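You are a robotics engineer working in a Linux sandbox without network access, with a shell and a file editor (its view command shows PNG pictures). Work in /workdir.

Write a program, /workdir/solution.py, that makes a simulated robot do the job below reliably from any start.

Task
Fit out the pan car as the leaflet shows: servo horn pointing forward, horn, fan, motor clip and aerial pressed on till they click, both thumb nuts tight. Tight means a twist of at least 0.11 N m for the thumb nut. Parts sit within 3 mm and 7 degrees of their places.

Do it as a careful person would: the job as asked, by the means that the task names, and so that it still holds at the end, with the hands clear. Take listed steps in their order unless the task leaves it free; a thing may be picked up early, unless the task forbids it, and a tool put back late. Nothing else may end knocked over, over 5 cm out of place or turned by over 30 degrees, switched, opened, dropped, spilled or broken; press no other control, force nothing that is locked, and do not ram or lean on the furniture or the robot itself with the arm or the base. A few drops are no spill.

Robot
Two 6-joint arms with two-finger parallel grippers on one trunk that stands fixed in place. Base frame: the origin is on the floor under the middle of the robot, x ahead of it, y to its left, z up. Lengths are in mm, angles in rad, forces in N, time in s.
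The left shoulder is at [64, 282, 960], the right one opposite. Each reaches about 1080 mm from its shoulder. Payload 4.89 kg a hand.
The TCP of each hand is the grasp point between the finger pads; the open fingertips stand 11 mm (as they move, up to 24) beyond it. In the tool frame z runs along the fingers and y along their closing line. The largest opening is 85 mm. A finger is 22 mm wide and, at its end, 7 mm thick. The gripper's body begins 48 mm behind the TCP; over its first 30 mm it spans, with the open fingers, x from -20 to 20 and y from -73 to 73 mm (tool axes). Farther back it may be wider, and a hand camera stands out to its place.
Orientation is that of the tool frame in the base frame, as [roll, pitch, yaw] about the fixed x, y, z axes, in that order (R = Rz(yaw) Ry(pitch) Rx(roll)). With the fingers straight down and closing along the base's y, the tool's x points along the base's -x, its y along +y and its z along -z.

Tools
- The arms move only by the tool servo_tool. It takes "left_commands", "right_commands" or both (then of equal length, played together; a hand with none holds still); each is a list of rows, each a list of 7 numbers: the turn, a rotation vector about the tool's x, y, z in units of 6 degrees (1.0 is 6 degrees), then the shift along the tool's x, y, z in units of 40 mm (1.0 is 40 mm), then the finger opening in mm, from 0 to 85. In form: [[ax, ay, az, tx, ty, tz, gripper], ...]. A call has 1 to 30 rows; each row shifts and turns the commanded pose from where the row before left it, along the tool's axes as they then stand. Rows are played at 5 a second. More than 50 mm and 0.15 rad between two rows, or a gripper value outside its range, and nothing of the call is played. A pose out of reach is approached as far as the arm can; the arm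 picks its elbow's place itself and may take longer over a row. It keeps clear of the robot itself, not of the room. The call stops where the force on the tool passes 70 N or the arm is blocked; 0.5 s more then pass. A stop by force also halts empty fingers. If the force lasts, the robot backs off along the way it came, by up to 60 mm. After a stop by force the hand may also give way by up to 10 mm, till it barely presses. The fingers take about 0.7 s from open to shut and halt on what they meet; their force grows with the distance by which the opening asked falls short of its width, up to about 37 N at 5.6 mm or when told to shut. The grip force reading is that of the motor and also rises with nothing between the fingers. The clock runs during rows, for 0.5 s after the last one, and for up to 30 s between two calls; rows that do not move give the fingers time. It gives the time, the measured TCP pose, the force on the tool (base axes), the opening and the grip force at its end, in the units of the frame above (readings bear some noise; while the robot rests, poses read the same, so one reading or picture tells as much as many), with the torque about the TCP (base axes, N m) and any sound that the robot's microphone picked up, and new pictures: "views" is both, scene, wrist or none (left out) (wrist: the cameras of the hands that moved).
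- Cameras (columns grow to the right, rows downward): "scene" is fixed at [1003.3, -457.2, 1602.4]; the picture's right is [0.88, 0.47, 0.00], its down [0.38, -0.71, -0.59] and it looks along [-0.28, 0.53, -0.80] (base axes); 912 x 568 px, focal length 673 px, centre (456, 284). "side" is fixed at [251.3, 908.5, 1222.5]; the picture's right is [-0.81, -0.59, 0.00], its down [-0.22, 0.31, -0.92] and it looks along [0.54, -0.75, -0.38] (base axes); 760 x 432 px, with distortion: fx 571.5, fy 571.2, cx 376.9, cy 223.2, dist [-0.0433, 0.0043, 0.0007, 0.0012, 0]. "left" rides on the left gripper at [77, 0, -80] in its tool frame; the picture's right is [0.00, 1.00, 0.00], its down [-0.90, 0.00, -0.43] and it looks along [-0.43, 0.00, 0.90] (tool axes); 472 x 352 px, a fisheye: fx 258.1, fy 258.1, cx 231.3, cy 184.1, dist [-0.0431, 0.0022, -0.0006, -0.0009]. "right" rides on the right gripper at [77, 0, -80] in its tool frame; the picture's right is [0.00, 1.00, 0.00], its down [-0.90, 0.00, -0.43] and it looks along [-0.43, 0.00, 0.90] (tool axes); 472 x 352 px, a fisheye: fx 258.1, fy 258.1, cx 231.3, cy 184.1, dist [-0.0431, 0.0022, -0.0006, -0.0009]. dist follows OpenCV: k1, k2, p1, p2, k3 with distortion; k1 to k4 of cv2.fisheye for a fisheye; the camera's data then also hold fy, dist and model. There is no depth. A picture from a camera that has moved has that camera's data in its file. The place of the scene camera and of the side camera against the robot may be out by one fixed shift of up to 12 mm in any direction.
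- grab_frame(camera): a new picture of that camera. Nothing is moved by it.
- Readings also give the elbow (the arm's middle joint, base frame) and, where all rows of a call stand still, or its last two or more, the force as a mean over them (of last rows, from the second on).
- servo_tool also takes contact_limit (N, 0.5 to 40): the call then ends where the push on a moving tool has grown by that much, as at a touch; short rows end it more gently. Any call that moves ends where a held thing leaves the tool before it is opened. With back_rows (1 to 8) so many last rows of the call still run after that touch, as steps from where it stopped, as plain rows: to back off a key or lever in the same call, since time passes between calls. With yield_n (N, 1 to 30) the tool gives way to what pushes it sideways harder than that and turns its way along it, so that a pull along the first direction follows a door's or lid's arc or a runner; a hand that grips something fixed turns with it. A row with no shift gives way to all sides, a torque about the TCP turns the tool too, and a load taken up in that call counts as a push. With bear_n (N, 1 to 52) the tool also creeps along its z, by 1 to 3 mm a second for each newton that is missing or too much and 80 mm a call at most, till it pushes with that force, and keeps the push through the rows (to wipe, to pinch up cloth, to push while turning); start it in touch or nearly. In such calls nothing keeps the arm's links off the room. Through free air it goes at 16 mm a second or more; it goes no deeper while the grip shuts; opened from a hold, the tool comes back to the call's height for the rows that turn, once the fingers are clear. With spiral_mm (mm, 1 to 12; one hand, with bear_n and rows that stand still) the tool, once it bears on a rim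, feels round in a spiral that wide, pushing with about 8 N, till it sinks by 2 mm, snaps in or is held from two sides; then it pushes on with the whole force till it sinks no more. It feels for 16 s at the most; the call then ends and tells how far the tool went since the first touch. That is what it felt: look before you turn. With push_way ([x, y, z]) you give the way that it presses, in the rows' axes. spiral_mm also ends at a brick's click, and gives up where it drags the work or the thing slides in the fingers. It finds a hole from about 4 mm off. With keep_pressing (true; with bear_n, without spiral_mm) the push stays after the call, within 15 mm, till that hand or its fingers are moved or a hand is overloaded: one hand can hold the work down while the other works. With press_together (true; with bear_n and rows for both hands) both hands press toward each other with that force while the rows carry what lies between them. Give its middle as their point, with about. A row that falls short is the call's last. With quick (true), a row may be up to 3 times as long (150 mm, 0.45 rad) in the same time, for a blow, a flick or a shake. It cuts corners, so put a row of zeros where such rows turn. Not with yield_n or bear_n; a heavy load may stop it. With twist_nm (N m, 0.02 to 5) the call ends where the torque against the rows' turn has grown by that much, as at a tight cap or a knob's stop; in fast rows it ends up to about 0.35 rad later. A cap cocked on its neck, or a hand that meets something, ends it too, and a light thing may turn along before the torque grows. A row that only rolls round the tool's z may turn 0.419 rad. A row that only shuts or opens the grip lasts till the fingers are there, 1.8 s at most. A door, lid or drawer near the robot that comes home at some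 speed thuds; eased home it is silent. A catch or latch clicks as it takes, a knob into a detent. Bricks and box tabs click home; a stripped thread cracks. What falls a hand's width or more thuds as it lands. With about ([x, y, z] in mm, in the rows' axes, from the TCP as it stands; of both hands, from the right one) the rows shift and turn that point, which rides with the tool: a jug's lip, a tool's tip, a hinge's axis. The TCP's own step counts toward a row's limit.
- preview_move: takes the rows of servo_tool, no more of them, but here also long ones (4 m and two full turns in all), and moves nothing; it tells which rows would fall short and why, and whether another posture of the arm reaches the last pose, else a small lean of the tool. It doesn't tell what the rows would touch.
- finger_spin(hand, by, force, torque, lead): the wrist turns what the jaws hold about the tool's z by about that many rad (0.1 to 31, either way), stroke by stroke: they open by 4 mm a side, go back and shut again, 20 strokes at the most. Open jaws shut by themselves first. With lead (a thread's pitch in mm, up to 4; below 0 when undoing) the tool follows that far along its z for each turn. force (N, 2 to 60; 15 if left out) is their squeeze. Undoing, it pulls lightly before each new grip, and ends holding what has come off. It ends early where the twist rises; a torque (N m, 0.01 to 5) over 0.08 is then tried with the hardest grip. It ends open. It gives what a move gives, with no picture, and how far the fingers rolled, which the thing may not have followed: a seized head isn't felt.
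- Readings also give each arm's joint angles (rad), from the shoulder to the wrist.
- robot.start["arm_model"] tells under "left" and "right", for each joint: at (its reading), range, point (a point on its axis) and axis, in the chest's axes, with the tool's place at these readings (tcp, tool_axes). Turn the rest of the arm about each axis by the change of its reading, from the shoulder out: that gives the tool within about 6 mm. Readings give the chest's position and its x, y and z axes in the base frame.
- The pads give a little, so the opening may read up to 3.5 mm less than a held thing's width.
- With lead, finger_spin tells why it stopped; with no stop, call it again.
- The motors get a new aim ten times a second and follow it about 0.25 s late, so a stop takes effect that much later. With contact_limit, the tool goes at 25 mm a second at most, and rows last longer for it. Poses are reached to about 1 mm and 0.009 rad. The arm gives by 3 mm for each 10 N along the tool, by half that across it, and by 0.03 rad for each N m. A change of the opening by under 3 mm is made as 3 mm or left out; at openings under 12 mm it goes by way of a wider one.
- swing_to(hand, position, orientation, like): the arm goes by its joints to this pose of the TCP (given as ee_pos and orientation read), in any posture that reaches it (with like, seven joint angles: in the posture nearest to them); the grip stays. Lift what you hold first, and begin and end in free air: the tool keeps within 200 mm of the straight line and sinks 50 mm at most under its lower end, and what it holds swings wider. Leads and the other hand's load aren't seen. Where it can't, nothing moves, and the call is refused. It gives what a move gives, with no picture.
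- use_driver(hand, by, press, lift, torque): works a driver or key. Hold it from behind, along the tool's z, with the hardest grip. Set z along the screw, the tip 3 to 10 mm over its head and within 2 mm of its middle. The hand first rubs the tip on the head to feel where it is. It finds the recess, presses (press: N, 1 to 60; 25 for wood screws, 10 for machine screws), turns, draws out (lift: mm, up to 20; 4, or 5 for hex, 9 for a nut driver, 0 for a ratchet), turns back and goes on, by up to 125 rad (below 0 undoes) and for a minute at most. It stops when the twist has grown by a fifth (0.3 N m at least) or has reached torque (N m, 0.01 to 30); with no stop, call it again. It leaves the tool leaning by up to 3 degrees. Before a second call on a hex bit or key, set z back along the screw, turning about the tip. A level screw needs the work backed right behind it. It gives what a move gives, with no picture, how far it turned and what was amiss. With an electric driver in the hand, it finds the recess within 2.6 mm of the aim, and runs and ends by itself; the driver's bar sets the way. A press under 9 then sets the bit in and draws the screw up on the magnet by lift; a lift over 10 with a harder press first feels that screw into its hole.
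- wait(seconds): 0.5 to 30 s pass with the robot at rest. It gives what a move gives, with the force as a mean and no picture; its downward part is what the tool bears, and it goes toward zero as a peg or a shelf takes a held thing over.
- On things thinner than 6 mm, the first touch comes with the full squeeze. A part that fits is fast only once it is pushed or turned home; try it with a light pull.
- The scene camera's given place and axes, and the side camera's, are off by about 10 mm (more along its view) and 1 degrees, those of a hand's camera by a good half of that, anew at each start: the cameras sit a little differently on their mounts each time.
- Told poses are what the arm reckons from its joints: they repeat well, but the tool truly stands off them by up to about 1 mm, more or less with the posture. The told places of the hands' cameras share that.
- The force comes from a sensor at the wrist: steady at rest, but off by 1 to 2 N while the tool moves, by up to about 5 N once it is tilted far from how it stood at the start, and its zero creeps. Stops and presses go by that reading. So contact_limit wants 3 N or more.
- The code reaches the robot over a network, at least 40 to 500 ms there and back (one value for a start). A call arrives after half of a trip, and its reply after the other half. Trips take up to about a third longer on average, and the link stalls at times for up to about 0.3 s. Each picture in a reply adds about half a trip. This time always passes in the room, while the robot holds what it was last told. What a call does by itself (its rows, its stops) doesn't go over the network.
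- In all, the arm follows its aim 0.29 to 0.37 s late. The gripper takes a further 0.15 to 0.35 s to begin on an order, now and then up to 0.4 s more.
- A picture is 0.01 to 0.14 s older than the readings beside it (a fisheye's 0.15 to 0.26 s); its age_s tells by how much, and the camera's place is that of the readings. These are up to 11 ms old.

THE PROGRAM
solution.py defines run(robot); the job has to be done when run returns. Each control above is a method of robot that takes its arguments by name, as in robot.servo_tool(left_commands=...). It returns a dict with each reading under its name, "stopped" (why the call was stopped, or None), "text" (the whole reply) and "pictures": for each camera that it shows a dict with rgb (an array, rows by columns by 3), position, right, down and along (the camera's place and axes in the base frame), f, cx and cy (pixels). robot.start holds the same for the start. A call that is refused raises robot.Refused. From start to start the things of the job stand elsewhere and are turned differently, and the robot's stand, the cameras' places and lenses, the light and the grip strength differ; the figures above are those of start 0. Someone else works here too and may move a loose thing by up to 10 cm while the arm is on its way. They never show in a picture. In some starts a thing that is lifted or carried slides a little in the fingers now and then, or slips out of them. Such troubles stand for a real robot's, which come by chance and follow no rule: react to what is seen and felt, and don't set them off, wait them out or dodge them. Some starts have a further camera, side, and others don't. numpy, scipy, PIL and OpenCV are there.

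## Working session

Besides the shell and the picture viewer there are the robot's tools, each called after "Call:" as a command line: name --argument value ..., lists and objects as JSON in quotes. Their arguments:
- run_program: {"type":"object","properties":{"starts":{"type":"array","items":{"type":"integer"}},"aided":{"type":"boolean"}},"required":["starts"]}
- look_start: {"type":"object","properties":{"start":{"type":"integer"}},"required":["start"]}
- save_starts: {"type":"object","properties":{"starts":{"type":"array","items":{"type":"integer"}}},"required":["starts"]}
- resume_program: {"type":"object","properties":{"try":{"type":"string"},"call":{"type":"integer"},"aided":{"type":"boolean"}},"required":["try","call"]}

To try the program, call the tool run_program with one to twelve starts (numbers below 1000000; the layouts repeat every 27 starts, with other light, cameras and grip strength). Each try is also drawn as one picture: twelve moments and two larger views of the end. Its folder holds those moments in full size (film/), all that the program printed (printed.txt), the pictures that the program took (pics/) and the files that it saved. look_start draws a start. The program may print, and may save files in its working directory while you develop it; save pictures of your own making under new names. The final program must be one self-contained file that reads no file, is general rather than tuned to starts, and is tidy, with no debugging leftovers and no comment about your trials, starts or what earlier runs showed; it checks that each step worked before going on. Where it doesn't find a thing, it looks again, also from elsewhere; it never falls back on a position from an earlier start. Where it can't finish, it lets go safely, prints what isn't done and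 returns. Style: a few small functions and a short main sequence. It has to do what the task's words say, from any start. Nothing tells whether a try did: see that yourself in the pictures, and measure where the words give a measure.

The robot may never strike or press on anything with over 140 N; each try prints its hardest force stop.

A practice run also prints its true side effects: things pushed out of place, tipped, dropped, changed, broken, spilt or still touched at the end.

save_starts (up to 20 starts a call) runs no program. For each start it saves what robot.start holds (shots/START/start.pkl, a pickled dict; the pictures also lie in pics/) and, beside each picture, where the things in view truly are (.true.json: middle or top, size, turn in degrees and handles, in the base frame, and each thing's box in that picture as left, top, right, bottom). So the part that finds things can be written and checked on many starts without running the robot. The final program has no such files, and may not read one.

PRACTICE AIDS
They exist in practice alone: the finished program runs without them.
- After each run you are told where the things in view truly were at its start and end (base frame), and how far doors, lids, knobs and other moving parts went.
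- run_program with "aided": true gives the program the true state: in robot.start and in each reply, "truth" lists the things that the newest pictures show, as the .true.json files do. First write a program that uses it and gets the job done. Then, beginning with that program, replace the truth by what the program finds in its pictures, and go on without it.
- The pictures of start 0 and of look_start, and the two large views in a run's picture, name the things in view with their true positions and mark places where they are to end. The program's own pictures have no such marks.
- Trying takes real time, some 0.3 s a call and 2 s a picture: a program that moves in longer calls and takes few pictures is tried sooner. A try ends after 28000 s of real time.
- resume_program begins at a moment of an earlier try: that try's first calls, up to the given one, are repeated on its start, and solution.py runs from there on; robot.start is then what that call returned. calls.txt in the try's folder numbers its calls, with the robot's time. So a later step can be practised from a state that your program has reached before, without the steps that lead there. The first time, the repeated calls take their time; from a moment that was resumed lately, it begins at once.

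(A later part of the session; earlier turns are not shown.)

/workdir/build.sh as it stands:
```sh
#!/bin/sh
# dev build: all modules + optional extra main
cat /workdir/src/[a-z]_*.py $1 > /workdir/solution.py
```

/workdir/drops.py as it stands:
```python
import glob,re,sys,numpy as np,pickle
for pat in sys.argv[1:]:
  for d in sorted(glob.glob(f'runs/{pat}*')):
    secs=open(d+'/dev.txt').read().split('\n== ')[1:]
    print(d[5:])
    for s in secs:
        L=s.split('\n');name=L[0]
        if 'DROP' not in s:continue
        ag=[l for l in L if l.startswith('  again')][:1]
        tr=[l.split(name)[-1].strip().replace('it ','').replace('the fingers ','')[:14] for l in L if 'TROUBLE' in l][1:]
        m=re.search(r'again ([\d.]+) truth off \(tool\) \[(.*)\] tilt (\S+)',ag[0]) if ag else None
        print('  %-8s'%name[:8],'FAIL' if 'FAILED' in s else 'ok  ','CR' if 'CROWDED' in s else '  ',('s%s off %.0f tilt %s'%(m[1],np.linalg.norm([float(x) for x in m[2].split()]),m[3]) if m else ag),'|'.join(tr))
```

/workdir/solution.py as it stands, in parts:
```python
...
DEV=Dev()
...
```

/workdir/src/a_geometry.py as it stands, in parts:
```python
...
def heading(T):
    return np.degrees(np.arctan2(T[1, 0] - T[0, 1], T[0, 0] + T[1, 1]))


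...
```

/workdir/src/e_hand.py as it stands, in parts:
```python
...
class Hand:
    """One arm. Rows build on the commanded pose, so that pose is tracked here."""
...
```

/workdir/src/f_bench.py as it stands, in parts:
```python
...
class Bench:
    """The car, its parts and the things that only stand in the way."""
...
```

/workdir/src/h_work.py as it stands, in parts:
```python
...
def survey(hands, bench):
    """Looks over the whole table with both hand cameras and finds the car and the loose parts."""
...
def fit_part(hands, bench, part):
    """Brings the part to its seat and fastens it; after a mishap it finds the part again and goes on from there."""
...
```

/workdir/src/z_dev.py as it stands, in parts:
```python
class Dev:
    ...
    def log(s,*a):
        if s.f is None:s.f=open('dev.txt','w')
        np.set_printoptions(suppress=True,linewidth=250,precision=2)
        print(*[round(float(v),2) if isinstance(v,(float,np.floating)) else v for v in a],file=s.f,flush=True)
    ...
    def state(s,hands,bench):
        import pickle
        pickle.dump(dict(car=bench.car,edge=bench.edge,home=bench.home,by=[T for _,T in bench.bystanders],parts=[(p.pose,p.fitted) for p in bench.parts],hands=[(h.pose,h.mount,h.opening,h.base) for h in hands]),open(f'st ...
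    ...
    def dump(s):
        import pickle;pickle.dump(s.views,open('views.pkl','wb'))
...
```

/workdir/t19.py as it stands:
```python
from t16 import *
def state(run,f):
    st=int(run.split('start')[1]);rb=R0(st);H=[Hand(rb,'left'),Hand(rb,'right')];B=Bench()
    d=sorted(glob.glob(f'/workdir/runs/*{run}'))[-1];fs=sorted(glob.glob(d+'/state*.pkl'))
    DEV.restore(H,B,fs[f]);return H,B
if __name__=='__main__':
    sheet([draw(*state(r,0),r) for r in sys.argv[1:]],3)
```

```bash
cd /workdir && cat src/h_work.py src/i_main.py src/z_dev.py; cat m3.py
```

```text
# ---------------------------------------------------------------- looking

FOUND = 0.3


def travel(hand, bench, goal, opening=None, look=False):
    """Goes to the goal over whatever is in between; the fingers change their opening once they are clear."""
    start, end = route(hand, bench, goal)
    if opening not in (None, hand.opening):
        hand.move(start)
        hand.opening = opening
    hand.move(start, end, goal, look=look)


def look_from(hand, bench, goal):
    """The view from the goal, or from as far above it as the wide open fingers need."""
    relief, points = Relief(bench.things()), np.concatenate(hand_points(0, 85))
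    while relief.room(hand.drawn_in(goal)[None], points, 9)[0] < 4:
        goal = raised(goal, 5)
    travel(hand, bench, hand.drawn_in(goal), 85, look=True)
    return hand.view()


def look_down(hand, bench, place):
    return look_from(hand, bench, shift(*place[:2], 900) @ turn(y=5) @ DOWN)


def park(hand):
    home = shift(560, 520 * hand.sign, 1000) @ DOWN
    if gap(hand.pose, home)[0] > 5:
        hand.move(hand.drawn_in(raised(hand.pose, max(920 - hand.pose[2, 3], 0))), home)


def survey(hands, bench):
    """Looks over the whole table with both hand cameras and finds the car and the loose parts."""
    views = []
    for hand, lanes in zip(hands[::-1], ((-260, -60), (120, 320, 520, 700))):
        park(hands[hand.sign > 0])
        seen, hand.opening = [], 85
        for T in ([shift(760, y, 950) @ turn(y=5) for y in lanes] + [shift(930, y, 930) @ turn(y=-15) for y in lanes[::-1]]):
            hand.move(T @ DOWN, look=True)
            seen.append(hand.view())
        if not hand.calibrated:
            hand.calibrate(seen)
        views += seen
        [DEV.keep('survey', v) for v in seen]  #D
    coarse, fine = Chart(views, (590, -420), (1240, 860), 4), Chart(views, (590, -420), (1200, 800), 2)
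    bench.find_bystanders(coarse)
    bench.find_car(coarse)
    for part in sorted(bench.parts, key=lambda part: (part.name == 'foam bumper', -np.ptp(part.shape.corners))):
        if not part.fitted and bench.find_part(fine, part) < FOUND and not part.shaken:
            part.shaken = True
            bench.find_part(fine, part)
    bench.edge = bench.edge or min(part.middle()[0] for part in bench.parts)


def find_again(hands, bench, part):
    """Looks for a part from above where it last was, in its seat too, and failing that over the whole table."""
    middle = part.middle()[:2]
    hand = min(hands, key=lambda hand: np.linalg.norm(hand.base[:2] - middle) + 60 * (hand.sign < 0))
    park(hands[hand.sign > 0])
    view = look_down(hand, bench, middle)
    if bench.car_lost:
        return survey(hands, bench)
    if np.linalg.norm((part.pose - bench.seat(part))[:2, 3]) < 30:
        with suppress(Trouble):
            return measure_seated(bench, part, view)
    chart = Chart([view], middle - 150, middle + 150, 1.6)
    neighbours = [other for other in bench.parts if not other.fitted and 0 < np.linalg.norm(other.middle()[:2] - middle) < 90]
    DEV.scene('lost', view, hand, bench, part)  #D
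    score = bench.find_part(chart, part)
    DEV.log('  again', score, DEV.error(hand, part.pose, part))  #D
    DEV.show('again', view, [(part.shape, part.pose)], (*middle, TABLE), 160, 600)  #D
    if score < 0.42:
        part.blanks.append(middle)
    if score < 0.42 or any(bench.find_part(chart, other) < FOUND for other in neighbours):
        survey(hands, bench)


def measure_car(bench, view, spread):
    others = [(part.shape, bench.seat(part)) for part in bench.parts if part.fitted]
    T, met = fit(bench.chassis, bench.car, view, spread, others=others)
    DEV.log('  car', met, DEV.rv(inverse(bench.car) @ T))  #D
    DEV.show('car', view, [(bench.chassis, T)] + others, (view.eye @ shift(z=150))[:3, 3], 90)  #D
    if met < 0.21:
        bench.car_lost = True
        raise Trouble('the car is not where it was')
    bench.car = T


def measure_hold(hand, view, spread):
    """Measures how the load sits in the fingers; returns the share of its edges that show.

    The spread is given at the pinched point: level along the pads, across them and upwards.
    """
    T, along = hand.pose @ hand.hold, unit(np.cross(hand.pose[:3, 1], (0, 0, 1)))
    pivot = frame(apply(T, hand.grasp.centre), np.c_[along, np.cross((0, 0, 1), along), (0, 0, 1)])
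    pose, met = fit(hand.held_shape, T, view, spread, pivot)
    DEV.log('  hold', met, (pose - T)[:3, 3] @ hand.pose[:3, :3], spin_of(inverse(hand.pose) @ pose @ inverse(T) @ hand.pose), DEV.error(hand, pose))  #D
    DEV.keep('prior', view, T=T, pivot=pivot, name=hand.load.name, spread=spread)  #D
    DEV.show('hold', view, [(hand.held_shape, pose)], apply(pose, hand.load.shape.middle), 12 + np.ptp(hand.load.shape.corners) / 2)  #D
    hand.hold = inverse(hand.pose) @ pose
    return met


def measure_seated(bench, part, view):
    """Makes sure that the view shows the part in its seat."""
    measure_car(bench, view, (1.5, 1.5, 0.5, 0.1, 0.1, 0.5))
    seat = raised(bench.car @ bench.twin(part, part.pose), part.loose * part.proud / 2)
    spread = (1.5, 1.5, 1.5, 3, 3, 5) if part.loose else (1.5, 1.5, 0.5, 1, 1, 3)
    pose, met = fit(part.shape, seat, view, spread, others=bench.things(but=part))
    DEV.log('  CHECK', part.name, met, DEV.rv(inverse(bench.car @ bench.twin(part, part.pose)) @ pose), agreement(view, part.shape, pose, (bench.whole_car(), bench.car)), 'loose' * part.loose)  #D
    DEV.show('check', view, [(part.shape, pose)] + bench.things(but=part)[3:], apply(pose, part.shape.middle), 15 + np.ptp(part.shape.corners) / 2)  #D
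    if met < 0.24:
        part.fall(seat)
    else:
        part.pose = pose
    if not bench.holds(part):
        raise Trouble('it does not show in its seat')


# ---------------------------------------------------------------- handling

def lower(hand, goal, opening):
    """Brings the open fingers straight down to the goal."""
    hand.set_opening(opening)
    hand.move(raised(goal, HOVER - 5), raised(goal, 20))
    if hand.move(goal, contact_limit=8):
        raise Trouble('the fingers met something')


def grip(hand, grasp, soft=False):
    hand.grasp = grasp
    hand.set_opening(0)
    hand.move(look=True)
    if not max(grasp.width - (28 if soft else 5.5), 0.6) < hand.width() < grasp.width + 2.5:
        raise Trouble('the fingers did not shut on it')


def release(hand, margin, rise):
    hand.load = None
    hand.set_opening(max(hand.grasp.width + margin, 12))
    hand.move(hand.drawn_in(raised(hand.pose, rise)))


def swivel(hand, part, grasp, T, skew):
    """Turns a part on the table some way towards T, with the open fingers astride it."""
    opening, pivot = gape(grasp.width, skew) + 6, shift(*apply(T, grasp.centre))
    lower(hand, T @ grasp.pose @ shift(z=fingertip(grasp.width) - fingertip(opening)), opening)
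    turns = [pivot @ turn(z=angle * np.sign(skew)) @ inverse(pivot) for angle in range(3, 34, 3)]
    hand.play([step @ hand.pose for step in turns], contact_limit=8)
    hand.move(hand.drawn_in(raised(hand.pose, HOVER)))
    part.pose = turns[-2] @ part.pose


def sight(hand, bench, part, goal):
    """Goes above the goal and looks at the part; returns how it has moved from where it was thought to be."""
    expected, middle, points = part.pose, part.middle(), apply(part.pose, part.shape.points)
    view = look_from(hand, bench, raised(goal, HOVER))
    if view.sees(points, bench.things(but=part)).sum() < 0.7 * view.sees(points).sum():
        DEV.log('  hidden', view.sees(points, bench.things(but=part)).sum() / view.sees(points).sum())  #D
        view = look_down(hand, bench, middle)
        look_from(hand, bench, raised(goal, HOVER))
    DEV.scene('near', view, hand, bench, part)  #D
    score = bench.find_part(Chart([view], middle[:2] - 90, middle[:2] + 90, 1.2), part)
    seen = min(part.twins(part.pose), key=lambda twin: gap(twin, expected)[1])
    DEV.log('  seen', score, DEV.rv(inverse(expected) @ seen), DEV.error(hand, seen, part))  #D
    DEV.show('seen', view, [(part.shape, seen)], middle, 12 + np.ptp(part.shape.corners) / 2)  #D
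    if score < FOUND:
        part.pose = expected
        raise Trouble('it is not where it was')
    part.pose = frame(seen[:3, 3], expected[:3, :3]) if part.is_round(seen) and gap(seen, expected)[1] < 90 else seen
    return part.pose @ inverse(expected)


def pick(hand, bench, part, grasp, T):
    """Takes the part, which will stand as T has it once the fingers are shut; returns False if a new plan is needed."""
    skew = min((heading(T @ inverse(twin)) for twin in part.twins(part.pose) if twin[2, :3] @ T[2, :3] > 0.99), key=abs)
    planned, T = T, sight(hand, bench, part, T @ grasp.pose) @ T
    if gap(planned, T)[0] > 8 or gap(planned, T)[1] > 8 or hand.posture(raised(T @ grasp.pose, 20))[0] > STRETCH + 1:
        return False
    if abs(skew) > 25:
        return swivel(hand, part, grasp, T, skew)
    lower(hand, T @ grasp.pose, gape(grasp.width, skew) + 10)
    grip(hand, grasp, part.soft)
    view, play = hand.view(), 1 + abs(skew) / 10
    view.blockers += bench.things(but=part)
    hand.load, hand.hold, part.pose, part.fast = part, inverse(hand.pose) @ T, T, False
    hand.held_shape = part.squashed(hand.width()) if part.soft else part.shape
    with suppress(Trouble):
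        measure_hold(hand, view, (play, 0.3, 0.01, 0.01, 0.01, 2 * play + part.rolls))
    hand.move(hand.drawn_in(raised(hand.pose, HOVER)))
    return True


def nudge(hands, bench, part):
    """Pushes a part that no grasp reaches over the table, with the shut fingertips."""
    hand, start, step = plan_nudge(hands, bench, part)
    park(hands[hand.sign > 0])
    moved = sight(hand, bench, part, raised(start, 20))
    if gap(moved @ start, start)[0] < 4:
        lower(hand, start, 0)
        hand.move(shift(*step + 4 * unit(step)) @ start, contact_limit=10)
        part.pose = shift(*(hand.pose - start)[:2, 3]) @ part.pose
        hand.move(raised(hand.pose, HOVER))


def set_down(hand, bench, T):
    """Lowers the load till it stands at T, and lets go."""
    goal, hand.load.pose = T @ inverse(hand.hold), T
    travel(hand, bench, raised(goal, 18))
    hand.move(raised(goal, -3), contact_limit=4)
    release(hand, 9, HOVER)


def insert(hand, bench, twin):
    """Brings the load over its seat, measures both there, and lowers it in."""
    part = hand.load
    travel(hand, bench, raised(bench.car @ twin @ inverse(hand.hold), part.entry + 18), look=True)
    view = hand.view()
    _T, _m = fit(hand.held_shape, hand.pose @ hand.hold, view, (3, 0.1, 3, 0.2, 6, 0.3), frame(apply(hand.pose @ hand.hold, hand.grasp.centre), hand.pose[:3, :3])); DEV.log('  wide', _m, (_T - hand.pose @ hand.hold)[:3, 3] @ hand.pose[:3, :3], spin_of(inverse(hand.pose) @ _T @ inverse(hand.hold)))  #D
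    if measure_hold(hand, view, (0.1, 0.001, 3, 0.01, 0.3, 0.1)) < 0.1:
        raise Trouble('it sits askew in the fingers')
    view.blockers.append((part.shape, hand.pose @ hand.hold))
    measure_car(bench, view, (2, 2, 0.5, 0.1, 0.1, 0.7))
    goal = bench.car @ twin @ inverse(hand.hold)
    hand.move(raised(goal, part.entry + 8), rest=1)
    if not hand.move(raised(goal, -9), contact_limit=5):
        raise Trouble('nothing bears it')
    DEV.log('  seated', (hand.pose - goal)[:3, 3])  #D
    if (hand.pose - goal)[2, 3] > part.proud:
        hand.bear(8, spiral_mm=3)
        DEV.log('  spiral', (hand.pose - goal)[:3, 3])  #D
    if (hand.pose - goal)[2, 3] > part.proud:
        raise Trouble('it does not go in')


def press(hand, clicks):
    """Pushes down, harder and harder, till a further click is heard; returns whether one was."""
    for force in (18, 32, 50):
        if hand.clicks == clicks:
            hand.bear(force)
    return hand.clicks > clicks


def poke(hand, bench, part):
    """Presses a part that lies loose in its seat home with the shut fingertips; returns whether it clicked."""
    top, clicks = raised(bench.seat(part), part.shape.high[2]), hand.clicks
    poses = np.array([top @ turn(z=yaw) @ turn(y=180 + lean) @ shift(8 * np.sign(lean), 0, -fingertip(0))
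                      for yaw in range(0, 360, 90) for lean in range(-30, 31, 5)])
    goal = min(poses[hand.reaches(raised(poses, 30))], key=lambda T: tilt(T) + abs(hand.posture(T)[1]) / 100)
    travel(hand, bench, raised(goal, 12), 0)
    hand.set_opening(0)
    hand.move(raised(goal, -4), contact_limit=5)
    clicked = press(hand, clicks)
    hand.move(raised(goal, 12))
    return clicked


def screw(hand, bench, part):
    """Runs the nut that sits on its stud down, by its upper end; returns whether it came tight."""
    width = part.grasps[0].width
    goal = shift(*bench.seat(part)[:3, 3]) @ shift(z=8.9 + fingertip(width)) @ DOWN
    travel(hand, bench, raised(goal, 15), width + 10)
    for _ in range(9):
        hand.set_opening(width + 10)
        hand.align(goal)
        if stopped := hand.spin(by=7.7, force=20, torque=0.15, lead=0.3):
            break
    hand.set_opening(width + 10)
    hand.align(raised(hand.pose, 12))
    return 'torque asked for' in stopped


def seat(hand, bench, T):
    """Puts the load in its seat, turned as T has it, and lets go; what clicks in the grip is pressed home first."""
    part, clicks = hand.load, hand.clicks
    twin = bench.twin(part, T)
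    insert(hand, bench, twin)
    part.pose = bench.car @ twin
    part.fast = part.fastening == 'press' and press(hand, clicks)
    release(hand, 4, 12)


def fasten(hand, bench, part):
    """Looks at a part that was put in its seat; if it is still loose, fastens it and looks again."""
    measure_seated(bench, part, look_from(hand, bench, raised(hand.pose, 35)))
    if part.loose:
        part.fast = (screw if part.fastening == 'screw' else poke)(hand, bench, part)
        if not part.fast:
            raise Trouble('it does not get tight' if part.fastening == 'screw' else 'it does not click')
        measure_seated(bench, part, look_from(hand, bench, raised(hand.pose, 35)))
    part.fitted = True


def slide_car(hand, bench, goal):
    """Takes the car by its battery and slides it over the table."""
    battery = next(part for part in bench.parts if part.name == 'battery')
    costs, stands = effort(hand, battery, bench.seat(battery), Relief(bench.things(but=battery)))
    holds, way = inverse(bench.car) @ stands @ np.array([grasp.pose for grasp in battery.grasps]), (goal - bench.car)[:3, 3]
    costs = np.where(hand.reaches(raised(goal @ holds, HOVER)), costs + [grasp.cost for grasp in battery.grasps], np.inf)
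    if costs.min() == np.inf:
        raise Trouble('no grasp reaches the car')
    grasp, hold = battery.grasps[costs.argmin()], holds[costs.argmin()]
    measure_car(bench, look_from(hand, bench, raised(bench.car @ hold, HOVER)), (2, 2, 0.5, 0.1, 0.1, 0.7))
    lower(hand, bench.car @ hold, grasp.width + 10)
    grip(hand, grasp)
    DEV.log('  slide', way)  #D
    start = hand.pose
    try:
        hand.play([shift(*share * way) @ start for share in np.linspace(0, 1, 2 + int(np.linalg.norm(way) / 6))])
    finally:
        bench.car = shift(*(hand.pose - start)[:2, 3]) @ bench.car
        release(hand, 9, HOVER)
    view = look_from(hand, bench, hand.pose)
    for spread in ((4, 4, 0.1, 0.1, 0.1, 2), (1.5, 1.5, 0.5, 0.1, 0.1, 0.7)):
        measure_car(bench, view, spread)


def place_car(hands, bench, part):
    """Draws the car near for a nut that is out of reach, and puts it back afterwards."""
    goal = nearer(hands[0], bench, part) if part.fastening == 'screw' else bench.home
    if goal is not None and gap(goal, bench.car)[0] > (1 if part.fastening == 'screw' else 20):
        bench.home = bench.car if bench.home is None else bench.home
        park(hands[1])
        slide_car(hands[0], bench, goal)


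def let_go(hands, bench):
    """Puts what the hands hold back where it was taken, and lifts them clear."""
    for hand in hands:
        with suppress(Trouble):
            if not hand.load and hand.width() > hand.opening + 1:
                hand.set_opening(max(hand.width(), hand.grasp.width if hand.grasp else 0) + 8)
            hand.move(hand.drawn_in(raised(hand.pose, max(TABLE + 110 - hand.pose[2, 3], 0))))
            if hand.load:
                set_down(hand, bench, hand.load.pose)
        hand.load = None


def carry(hands, bench, part):
    """Takes the part to its seat, or to a better place on the table."""
    if not (planned := plan(hands, bench, part)):
        return nudge(hands, bench, part)
    hand, grasp, source, goal = planned
    park(hands[hand.sign > 0])
    if not pick(hand, bench, part, grasp, source):
        return
    if gap(goal, bench.seat(part))[0] < 15:
        seat(hand, bench, goal)
    else:
        set_down(hand, bench, goal)


def fit_part(hands, bench, part):
    """Brings the part to its seat and fastens it; after a mishap it finds the part again and goes on from there."""
    lost = False
    for _ in range(16):
        try:
            if lost:
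                let_go(hands, bench)
                find_again(hands, bench, part)
                lost = False
            if bench.holds(part):
                return fasten(hands[0], bench, part)
            if part.fast and gap(part.pose, bench.seat(part))[0] < 8:
                break
            place_car(hands, bench, part)
            carry(hands, bench, part)
        except Trouble as trouble:
            print(f'{part.name}: {trouble}')
            DEV.log('  TROUBLE', part.name, trouble); DEV.troubles += 1  #D
            if DEV.troubles > DEV.most: raise  #D
            lost = True
    raise Trouble(f'the {part.name} could not be fitted')


def run(robot):
    hands, bench = [Hand(robot, 'left'), Hand(robot, 'right')], Bench()
    try:
        survey(hands, bench)
        for part in bench.parts:
            DEV.log('==', part.name); DEV.state(hands, bench)  #D
            fit_part(hands, bench, part)
    except Trouble as trouble:
        print(f'Giving up: {trouble}.')
    finally:
        DEV.log('== END'); DEV.dump()  #D
        let_go(hands, bench)
        for hand in hands:
            with suppress(Trouble):
                park(hand)
    missing = [part.name for part in bench.parts if not part.fitted]
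    print(f'Not done: {", ".join(missing)}.' if missing else 'The car is fitted out.')

class Dev:
    def __init__(s):
        s.f=None;s.views=[];s.ims=[];s.n=0;s.calls=0;s.truth=None;s.troubles=0;s.most=7
    def log(s,*a):
        if s.f is None:s.f=open('dev.txt','w')
        np.set_printoptions(suppress=True,linewidth=250,precision=2)
        print(*[round(float(v),2) if isinstance(v,(float,np.floating)) else v for v in a],file=s.f,flush=True)
    def rv(s,T):return np.r_[T[:3,3],np.degrees(Rotation.from_matrix(T[:3,:3]).as_rotvec())]
    def called(s,h,rows,o):
        r=h.reply;s.calls+=1
        extra=[l for l in r['text'].split('\n') if l.strip() and not l.startswith(('t:','left_','right_','chest','left joints allow','right joints allow','truth'))]
        s.log(f'    #{s.calls} t{r["t"]}',h.side[0],len(rows),{k:v for k,v in o.items() if k!='push_way'} or '','at',h.measured()[:3,3].round(1),'err',(h.measured()[:3,3]-h.pose[:3,3]).round(1),'F',h.reading('force').round(1),'w',h.reading('gripper_width'),'STOP' if r['stopped'] else '',' | '.join(extra).replace('the force on the tool changed by as much as was asked','touch')[:600])
    def error(s,h,T,part=None):
        part=part or h.load;t=s.true(h,part,T)
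        if not t:return ''
        return 'truth off (tool) %s tilt %s/%d'%(((t['centre']-apply(T,part.shape.middle))@h.pose[:3,:3]).round(1),t.get('tilt',0),np.degrees(np.arccos(np.clip(T[2,2],-1,1))))
    stress=False;dropped=set();fuse=None
    def drop(s,h,rows,o):
        if not s.stress or not h.load or o or h.load.name in s.dropped:return rows
        if s.fuse is None:s.fuse=int(s.rng.integers(2,s.span))
        if s.fuse>=len(rows):s.fuse-=len(rows);return rows
        k=s.fuse;s.fuse=None;s.dropped.add(h.load.name);w=min(h.grasp.width+12,85);s.log('  DROP',h.load.name,k,len(rows))
        rows=(rows+[[0]*7]*3)[:k+3]
        return (rows[:k]+[r[:6]+[w] for r in rows[k:]]+[[0]*6+[w]]*2+[[0]*7]*5)[:30]
    def true(s,h,part,T):
        tr=h.reply.get('truth') or []
        if isinstance(tr,dict):tr=tr.get('things',tr)
        key={'motor':'brushless motor','horn':'horn','servo':'steering servo','battery':'race battery','foam bumper':'foam'}.get(part.name,part.name.replace('left ','').replace('right ',''))
        c=apply(T,part.shape.middle)
        return min([t for t in tr if key in t['name']],key=lambda t:np.linalg.norm(t['centre']-c),default=None)
    def scene(s,tag,v,h,bench,part):
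        if part.shaken:s.keep(tag,v,name=part.name,truth=s.true(h,part,part.pose),car=bench.car,edge=bench.edge,by=[T for _,T in bench.bystanders],parts=[(p.pose,p.fitted) for p in bench.parts],blanks=list(part.blanks),call=s.calls)
    def keep(s,tag,v,**k):
        s.views.append(dict(tag=tag,picture=v.picture,eye=v.eye,pose=v.blockers[0][1],width=round(2*v.blockers[0][0].solids[0][0][0,0,1]*-1-0.4),**k))
    def show(s,tag,v,items,c,half,n=300):
        s.keep(tag,v,poses=[T for _,T in items])
        c=np.asarray(c,float);d=c-v.eye[:3,3];L=np.linalg.norm(d);d/=L
        r=unit(v.eye[:3,0]-d*(d@v.eye[:3,0]));dn=np.cross(d,r);a=np.linspace(-half,half,n)
        qq=v.project(c+a[None,:,None]*r+a[:,None,None]*dn).astype(np.float32)
        im=cv2.remap(v.rgb[:,:,::-1],qq,None,cv2.INTER_CUBIC);im=(np.clip(im/230.,0,1)**0.7*255).astype(np.uint8)
        for k,(sh,T) in enumerate(items):
            try:e=Edges(v,sh,T,[o for j,o in enumerate(items) if j!=k])
            except Trouble:continue
            D=apply(T,e.points)-v.eye[:3,3];D=D[D@d>1];D=D*(L/(D@d))[:,None]
            for x,y in zip(D@r,D@dn):
                if max(abs(x),abs(y))<half:cv2.circle(im,(int(round((x+half)/2/half*(n-1)*16)),int(round((y+half)/2/half*(n-1)*16))),10,[(0,255,0),(0,255,255)][min(k,1)],-1,cv2.LINE_AA,4)
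        cv2.putText(im,f'{s.n} #{s.calls} {tag}',(3,13),0,0.45,(255,255,0),1,cv2.LINE_AA)
        cv2.imwrite(f'o{s.n:03d}.png',im);s.n+=1
    def state(s,hands,bench):
        import pickle
        pickle.dump(dict(car=bench.car,edge=bench.edge,home=bench.home,by=[T for _,T in bench.bystanders],parts=[(p.pose,p.fitted) for p in bench.parts],hands=[(h.pose,h.mount,h.opening,h.base) for h in hands]),open(f'state{s.calls:03d}.pkl','wb'))
    def restore(s,hands,bench,f):
        import pickle
        d=pickle.load(open(f,'rb'));bench.car=d['car'];bench.edge=d.get('edge',648);bench.home=d.get('home');bench.car_lost=False
        bench.bystanders=[(Shape(m(),0),T) for m,T in zip((leaflet,shell,wooden_rest),d['by'])]
        for p,(T,ft) in zip(bench.parts,d['parts']):p.pose,p.fitted=T,ft
        for h,v in zip(hands,d['hands']):h.pose,h.mount,h.opening,h.base=v;h.calibrated=True
    def dump(s):
        import pickle;pickle.dump(s.views,open('views.pkl','wb'))
DEV=Dev()


def screw(hand, bench, part):
    return True

def run(robot):
    import traceback
    hands, bench = [Hand(robot, 'left'), Hand(robot, 'right')], Bench()
    DEV.stress=True;DEV.rng=np.random.default_rng(int(robot.start['pictures']['left']['rgb'].sum()));DEV.span=20;DEV.most=5
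    needs={'horn':'servo','fan':'speed controller','motor clip':'motor','strap':'battery','left thumb nut':'strap','right thumb nut':'strap','brace':'foam bumper'}
    survey(hands, bench);by={p.name:p for p in bench.parts};import builtins;say=builtins.print;builtins.print=lambda *a,**k:say(*a,**k) if k else None
    for part in bench.parts:
        if part.name in needs and not by[needs[part.name]].fitted:continue
        DEV.log('==', part.name); DEV.state(hands, bench); DEV.troubles=0;DEV.fuse=None
        try:
            if 'nut' in part.name:
                part.seat=part.seat[:2]+(41,)
            fit_part(hands, bench, part)
        except Trouble as t:
            say('FAILED',part.name,t);DEV.log('FAILED',part.name);let_go(hands,bench)
        except Exception:
            say(traceback.format_exc()[-300:]); DEV.log(traceback.format_exc());break
    DEV.log('== END');DEV.dump()
```

```bash
cd /workdir && export OMP_NUM_THREADS=1 && python3 drops.py 029 2>&1 | cut -c1-170; cat scn.py; cat t28.py; cat rl.sh
```

```text
029_start38
  transpon ok      [] 
  servo    ok      [] 
  horn     ok      s0.71 off 1 tilt 0/0 
  speed co ok      s0.54 off 2 tilt 90/89 
  receiver ok      s0.57 off 1 tilt 0/0 
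  fan      ok      [] does not click|does not click
  motor    ok      s0.62 off 2 tilt 6/0 
  motor cl ok      s0.75 off 1 tilt 90/89 
  battery  FAIL CR s0.19 off 235 tilt 90/0 is not where w|is not where w|is not where w|is not where w|is not where w
  foam bum ok      s0.67 off 2 tilt 0/0 
  brace    ok      ['  again 0.64 '] 
  aerial   ok      s0.58 off 1 tilt 0/0 
029_start39
  transpon FAIL    s0.78 off 2 tilt 180/179 no grasp reach
  servo    FAIL    s0.28 off 288 tilt 90/120 does not show |no grasp reach|no grasp reach|no grasp reach|no grasp reach
  speed co ok   CR s0.44 off 2 tilt 0/0 slipped from t
  receiver ok      [] 
  fan      ok      [] does not show 
  motor    ok      s0.65 off 1 tilt 71/0 slipped from t|slipped from t
  motor cl FAIL CR s0.25 off 1226 tilt 0/21 did not shut o|did not shut o|is not where w|is not where w|is not where w
  battery  FAIL    s0.58 off 1 tilt 0/0 no grasp reach|no grasp reach|no grasp reach|no grasp reach|no grasp reach
  foam bum ok      [] 
  brace    ok      s0.7 off 1 tilt 0/0 
  aerial   ok      s0.59 off 1 tilt 0/0 
029_start40
  transpon ok      [] 
  servo    ok      s0.67 off 1 tilt 90/90 
  horn     FAIL CR s0.61 off 1 tilt 0/0 does not show |no grasp reach|no grasp reach|no grasp reach|no grasp reach
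  speed co ok   CR s0.65 off 2 tilt 90/80 is not where w
  receiver FAIL CR s0.67 off 0 tilt 180/179 no grasp reach|no grasp reach|no grasp reach|no grasp reach
  fan      FAIL CR s0.72 off 173 tilt 90/118 no grasp reach|no grasp reach|no grasp reach|no grasp reach|no grasp reach
  motor    ok      s0.67 off 1 tilt 5/0 
  motor cl ok      s0.71 off 4 tilt 90/90 
  battery  ok      [] 
  strap    ok      ['  again 0.49 '] does not go in|does not go in|does not go in|does not go in
  left thu FAIL    s0.62 off 1 tilt 0/0 met something|no grasp reach|met something|no grasp reach|no grasp reach
  right th FAIL    ['  again 0.68 '] no grasp reach|no grasp reach|no grasp reach|no grasp reach|no grasp reach
  foam bum ok      ['  again 0.75 '] 
  brace    ok      [] 
  aerial   ok   CR ['  again 0.34 '] slipped from t|slipped from t
029_start41
  transpon FAIL    s0.76 off 3 tilt 90/101 does not show |no grasp reach|no grasp reach|no grasp reach|no grasp reach
  servo    FAIL CR s0.5 off 3 tilt 39/26 met something|did not shut o|does not go in|does not go in|does not go in
  speed co ok      s0.45 off 1 tilt 0/0 slipped from t|does not show 
  receiver ok      [] 
  fan      FAIL CR s0.39 off 160 tilt 0/146 no grasp reach|no grasp reach|no grasp reach|no grasp reach|is not where w
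  motor    ok      s0.62 off 1 tilt 13/0 
  motor cl FAIL CR s0.49 off 5 tilt 171/0 does not go in|did not shut o|did not shut o|did not shut o|did not shut o
  battery  ok      s0.59 off 1 tilt 0/0 
  strap    ok      s0.62 off 1 tilt 0/0 
  left thu ok      s0.6 off 1 tilt 0/0 
  right th ok      [] 
  foam bum ok      s0.69 off 1 tilt 0/0 
  brace    ok      s0.66 off 2 tilt 0/0 
  aerial   FAIL CR s0.23 off 42 tilt 70/0 met something|no grasp reach|is not where w|is not where w|is not where w
from surv import *
import os
def scenes(pat,tags=('lost',)):
    out=[]
    for d in sorted(glob.glob(f'/workdir/runs/{pat}*')):
        if not os.path.exists(d+'/views.pkl'):continue
        for k in pickle.load(open(d+'/views.pkl','rb')):
            if k['tag'] in tags and 'parts' in k:k['run']=os.path.basename(d);out.append(k)
    return out
_P=parts_list();_B=Bench()
def load(k):
    import copy
    B=copy.copy(_B);B.parts=[copy.copy(p) for p in _P];B.car=k['car'];B.edge=k['edge'];B.car_lost=False
    B.bystanders=[(Shape(m(),0),T) for m,T in zip((leaflet,shell,wooden_rest),k['by'])]
    for p,(T,f) in zip(B.parts,k['parts']):p.pose,p.fitted,p.blanks=T,f,[]
    p=[p for p in B.parts if p.name==k['name']][0];p.shaken=True;p.blanks=list(k['blanks'])
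    return B,p,View(k['picture'],k['eye'],[(gripper_shape(k['width']),k['pose'])])
def hands_of(k):
    rb=R0(int(k['run'].split('start')[1]));return [Hand(rb,'left'),Hand(rb,'right')]
def label(im,t):
    cv2.putText(im,t,(3,13),0,0.42,(255,255,0),1,cv2.LINE_AA);return im
if __name__=='__main__':
    S=scenes(sys.argv[1]);ims=[]
    for a in sys.argv[2:]:
        st,name,*i=a.split(':');ks=[k for k in S if k['run'].endswith('start'+st) and k['name'].startswith(name) and (name!='motor' or k['name']=='motor')];k=ks[int(i[0]) if i else -1]
        B,p,v=load(k);t=k['truth'];c=t['centre'] if t else p.middle()
        ims.append(label(overlay(v,[(p.shape,p.pose)],c,75,300,0.6),f"{a} {t and t['centre']} {t and t.get('tilt')}"))
    sheet(ims,min(5,len(ims)))
from t19 import *
import time
DEV.log=print
H,B=state('028_start32',-1)
fan=[p for p in B.parts if p.name=='fan'][0];fan.shaken=True
for T in(shift(818.5,0.5,750)@turn(x=180),shift(818.5,0.5,740)):
    fan.pose=T;t=time.time();plan(H,B,fan);print(time.time()-t)
#!/bin/bash
# rl.sh RUN PART : recovery log, terse
d=$(ls -d runs/*$1* | tail -1)
awk -v p="== $2" 'index($0,p)==1{on=1;next} /^== /{on=0} on' $d/dev.txt | grep -E "${P:-plan|seen|again|hold|seated|spiral|CHECK|TROUBLE|snap|nudge|DROP|hidden|limit at}" | sed -E "s/stopped in row [0-9]+ \((left|right) hand\)://; s/; the commanded.*//; s/ +/ /g; s/truth off \(tool\)/tr/; s/\[ /[/g; s/-0\. /0 /g; s/\. / /g; s/ $2//; s/(\.[0-9])[0-9]+ /\1 /g; s/(hold [0-9.]+) \[[^]]*\] \[[^]]*\]/\1/" | cut -c1-${W:-120}
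```

```bash
cd /workdir && cat > final.sh <<'EOF'
#!/bin/sh
# clean build: no dev logger
cat /workdir/src/[a-i]_*.py | grep -v '#D$' > /workdir/solution.py
grep -c DEV /workdir/solution.py; python3 -m pyflakes /workdir/solution.py 2>/dev/null; wc -l /workdir/solution.py
EOF
chmod +x final.sh && ./final.sh; cp -r src bak/src_029; python3 -c "import ast;ast.parse(open('/workdir/solution.py').read())"
```

```text
0
1497 /workdir/solution.py
```

Call:
run_program --starts '[42,43,44]'

```text
start 42: the program ran to its end; ended at 1223 s after 383 calls; force stops 0; side effects: none; picture: runs/030_start42/film.png
truly, at the start (base frame, mm): pan car chassis middle [895.0, 225.0, 769.0], turned -95.0 degrees; steering servo middle [688.0, 560.0, 761.0], turned 95.0 degrees; radio receiver middle [709.0, 139.0, 748.0], turned 23.0 degrees; speed controller middle [687.0, 397.0, 752.0], turned -174.0 degrees; lap transponder middle [726.0, 211.0, 747.0], turned -6.0 degrees; short race battery middle [717.0, -93.0, 752.0], turned 7.0 degrees; battery strap middle [1030.0, -136.0, 745.0], turned 106.0 degrees; foam bumper middle [910.0, 446.0, 749.0], turned -94.0 degrees; bumper brace middle [896.0, 557.0, 744.0], turned 10.0 degrees; brushless motor middle [781.0, -250.0, 758.0], turned -45.0 degrees; servo horn middle [1045.0, 397.0, 745.0], turned 16.0 degrees; cooling fan middle [676.0, 284.0, 745.0], turned -23.0 degrees; motor clip middle [683.0, 51.0, 747.0], turned 12.0 degrees; aerial mast middle [810.0, 483.0, 782.0], turned -57.0 degrees; thumb nut middle [849.0, -119.0, 746.0], turned 95.0 degrees; thumb nut middle [796.0, -104.0, 746.0], turned 31.0 degrees
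truly, at the end (base frame, mm): pan car chassis middle [881.0, 225.0, 769.0], turned -95.0 degrees; steering servo middle [878.0, 298.0, 770.0], turned -95.0 degrees; radio receiver middle [845.0, 252.0, 757.0], turned 85.0 degrees; speed controller middle [917.0, 246.0, 761.0], turned 85.0 degrees; lap transponder middle [891.0, 339.0, 767.0], turned 85.0 degrees; short race battery middle [876.0, 185.0, 762.0], turned 85.0 degrees; battery strap middle [877.0, 184.0, 779.0], turned 85.0 degrees; foam bumper middle [896.0, 386.0, 758.0], turned -95.0 degrees; bumper brace middle [894.0, 380.0, 771.0], turned -96.0 degrees; brushless motor middle [877.0, 116.0, 769.0], turned -95.0 degrees; servo horn middle [888.0, 305.0, 792.0], turned -95.0 degrees; cooling fan middle [917.0, 246.0, 774.0], turned -4.0 degrees; motor clip middle [853.0, 119.0, 780.0], turned -96.0 degrees; aerial mast middle [879.0, 249.0, 794.0], turned -79.0 degrees; thumb nut middle [817.0, 190.0, 784.0], turned 116.0 degrees; thumb nut middle [937.0, 179.0, 784.0], turned 52.0 degrees
horn: the fingers did not shut on it
The car is fitted out.

start 43: the program ran to its end; ended at 1122 s after 337 calls; force stops 0; side effects: none; picture: runs/030_start43/film.png
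truly, at the start (base frame, mm): pan car chassis middle [890.0, 245.0, 769.0], turned -85.0 degrees; steering servo middle [680.0, 393.0, 761.0], turned 106.0 degrees; radio receiver middle [686.0, 249.0, 748.0], turned -33.0 degrees; speed controller middle [715.0, 179.0, 752.0], turned -62.0 degrees; lap transponder middle [654.0, 176.0, 747.0], turned 57.0 degrees; short race battery middle [786.0, -204.0, 752.0], turned -125.0 degrees; battery strap middle [926.0, -83.0, 745.0], turned -116.0 degrees; foam bumper middle [854.0, 647.0, 749.0], turned 83.0 degrees; bumper brace middle [671.0, 464.0, 744.0], turned 53.0 degrees; brushless motor middle [996.0, 9.0, 758.0], turned -58.0 degrees; servo horn middle [655.0, 330.0, 745.0], turned 37.0 degrees; cooling fan middle [800.0, -121.0, 745.0], turned 154.0 degrees; motor clip middle [683.0, 81.0, 747.0], turned -119.0 degrees; aerial mast middle [906.0, 557.0, 782.0], turned -55.0 degrees; thumb nut middle [674.0, -72.0, 746.0], turned -9.0 degrees; thumb nut middle [704.0, -22.0, 746.0], turned -92.0 degrees
truly, at the end (base frame, mm): pan car chassis middle [883.0, 242.0, 769.0], turned -83.0 degrees; steering servo middle [865.0, 313.0, 770.0], turned -83.0 degrees; radio receiver middle [843.0, 261.0, 757.0], turned -83.0 degrees; speed controller middle [914.0, 269.0, 761.0], turned -83.0 degrees; lap transponder middle [871.0, 355.0, 767.0], turned 97.0 degrees; short race battery middle [887.0, 202.0, 762.0], turned -83.0 degrees; battery strap middle [889.0, 202.0, 779.0], turned -84.0 degrees; foam bumper middle [865.0, 403.0, 758.0], turned -83.0 degrees; bumper brace middle [866.0, 397.0, 771.0], turned 97.0 degrees; brushless motor middle [902.0, 135.0, 769.0], turned -83.0 degrees; servo horn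 middle [874.0, 322.0, 792.0], turned -88.0 degrees; cooling fan middle [914.0, 269.0, 774.0], turned -173.0 degrees; motor clip middle [877.0, 132.0, 780.0], turned -83.0 degrees; aerial mast middle [876.0, 265.0, 794.0], turned -78.0 degrees; thumb nut middle [947.0, 209.0, 784.0], turned 4.0 degrees; thumb nut middle [828.0, 195.0, 784.0], turned -88.0 degrees
motor clip: it slipped from the fingers
The car is fitted out.

start 44: the program ran to its end; ended at 1032 s after 315 calls; force stops 0; side effects: none; picture: runs/030_start44/film.png
truly, at the start (base frame, mm): pan car chassis middle [895.0, 316.0, 769.0], turned -90.0 degrees; steering servo middle [923.0, 643.0, 761.0], turned -160.0 degrees; radio receiver middle [735.0, 370.0, 748.0], turned 147.0 degrees; speed controller middle [737.0, 271.0, 752.0], turned -169.0 degrees; lap transponder middle [762.0, 565.0, 747.0], turned 56.0 degrees; short race battery middle [966.0, 75.0, 752.0], turned -88.0 degrees; battery strap middle [881.0, -31.0, 745.0], turned 82.0 degrees; foam bumper middle [948.0, 563.0, 749.0], turned -94.0 degrees; bumper brace middle [887.0, 738.0, 744.0], turned 81.0 degrees; brushless motor middle [718.0, 126.0, 758.0], turned 71.0 degrees; servo horn middle [750.0, 476.0, 745.0], turned -88.0 degrees; cooling fan middle [1041.0, 326.0, 745.0], turned -103.0 degrees; motor clip middle [857.0, -141.0, 747.0], turned -175.0 degrees; aerial mast middle [708.0, 468.0, 782.0], turned -65.0 degrees; thumb nut middle [776.0, 43.0, 746.0], turned 72.0 degrees; thumb nut middle [706.0, 29.0, 746.0], turned 58.0 degrees
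truly, at the end (base frame, mm): pan car chassis middle [893.0, 314.0, 769.0], turned -90.0 degrees; steering servo middle [884.0, 386.0, 770.0], turned -90.0 degrees; radio receiver middle [856.0, 338.0, 757.0], turned 90.0 degrees; speed controller middle [928.0, 338.0, 761.0], turned -90.0 degrees; lap transponder middle [894.0, 429.0, 767.0], turned 90.0 degrees; short race battery middle [893.0, 274.0, 762.0], turned -90.0 degrees; battery strap middle [894.0, 274.0, 779.0], turned 90.0 degrees; foam bumper middle [894.0, 476.0, 758.0], turned -90.0 degrees; bumper brace middle [894.0, 470.0, 771.0], turned 90.0 degrees; brushless motor middle [900.0, 206.0, 769.0], turned -90.0 degrees; servo horn middle [894.0, 395.0, 792.0], turned -88.0 degrees; cooling fan middle [928.0, 338.0, 774.0], turned -89.0 degrees; motor clip middle [875.0, 206.0, 780.0], turned 90.0 degrees; aerial mast middle [890.0, 338.0, 794.0], turned -79.0 degrees; thumb nut middle [953.0, 274.0, 784.0], turned 81.0 degrees; thumb nut middle [833.0, 274.0, 784.0], turned 60.0 degrees
motor: it is not where it was
The car is fitted out.
```

```bash
cd /workdir && ls runs/030_start43 runs/030_start43/pics | head -20; for d in runs/02[6-9]_start*; do echo -n "$(basename $d) "; awk '/^== horn/{on=1;next} /^== /{on=0} on' $d/dev.txt | grep -E "CHECK|hold" | sed -E 's/truth.*//; s/ +/ /g; s/\[ /[/g' | awk '{ if ($1=="CHECK") {gsub(/\]/,""); printf "C(%s) ", $9} else {gsub(/\]/,""); printf "h(%s) ", $NF} }'; echo; done
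```

```text
runs/030_start43:
calls.txt
film
film.png
pics
printed.txt
solution.py

runs/030_start43/pics:
000_left.json
000_left.png
000_right.json
000_right.png
000_scene.json
000_scene.png
000_side.json
000_side.png
002_right.json
002_right.png
004_right.json
026_start11 h(-1.03) h(-0.01) C(1.68) C(1.39) 
026_start17 h(0.53) h(-0.71) h(-0.) C(-0.79) C(-0.14) 
026_start20 h(-0.93) h(-0.) C(1.97) C(2.45) 
026_start21 h(-0.83) h(-0.01) C(1.38) C(2.93) 
027_start16 h(0.31) h(-0.) C(2.) C(1.43) 
027_start24 h(-0.57) h(-0.) C(0.36) C(1.33) 
027_start25 h(-0.06) h(-0.) C(-0.06) C(0.7) 
027_start26 h(-0.43) h(0.02) C(-0.09) C(-0.17) 
027_start27 h(-0.08) h(0.01) h(-0.11) h(0.05) h(-0.) C(14.96) C(14.4) h(-0.32) h(0.01) C(-0.65) C(0.69) 
027_start29 h(-0.74) h(-0.) C(0.67) C(1.39) 
027_start30 h(-0.03) h(-0.01) C(0.62) C(1.99) 
027_start31 h(-0.33) h(0.01) C(-0.14) C(0.6) 
028_start28 h(0.5) h(-0.01) C(-4.48) C(-1.89) C(-2.18) C(-2.77) 
028_start32 h(-0.17) h(-0.) C(-2.52) C(-1.75) 
028_start33 h(0.45) h(0.01) C(0.87) C(0.42) 
028_start34 h(1.06) h(0.01) C(0.1) C(0.81) 
028_start35 h(-1.07) h(-0.02) C(2.61) C(2.36) 
028_start36 h(0.62) h(-0.01) C(-1.53) C(-0.48) 
028_start37 h(-0.3) h(-0.03) C(0.91) C(1.04) 
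028_start57 h(1.09) h(0.02) C(0.75) C(1.42) 
029_start38 h(-0.05) h(-0.06) h(0.02) C(-0.09) C(1.07) 
029_start39 
029_start40 h(0.49) h(-0.76) h(-0.) C(-0.26) C(2.38) 
029_start41 
```

```bash
cd /workdir && cat > m4.py <<'EOF'


def run(robot):
    hands, bench = [Hand(robot, 'left'), Hand(robot, 'right')], Bench()
    old=DEV.called
    def called(h,rows,o):
        old(h,rows,o)
        tr=h.reply.get('truth') or []
        if isinstance(tr,dict):tr=tr.get('things',tr)
        d={t['name']:t for t in tr}
        if 'pictures' in h.reply and h.reply['pictures'] and 'servo horn' in d:
            DEV.log('  YAW',d['servo horn']['yaw'],d['servo horn'].get('tilt'),d.get('pan car chassis',{}).get('yaw'),d.get('steering servo',{}).get('yaw'),'believed car',heading(bench.car)-180 if bench.car is not None else '', 'hold',heading(h.pose@h.hold)-180 if h.load else '')
    survey(hands, bench)
    for part in bench.parts[1:3]:
        if part.name=='horn':DEV.called=called
        DEV.log('==', part.name); DEV.state(hands, bench)
        fit_part(hands, bench, part)
    DEV.log('== END');DEV.dump()
EOF
./build.sh m4.py
```

```text
(no output)
```

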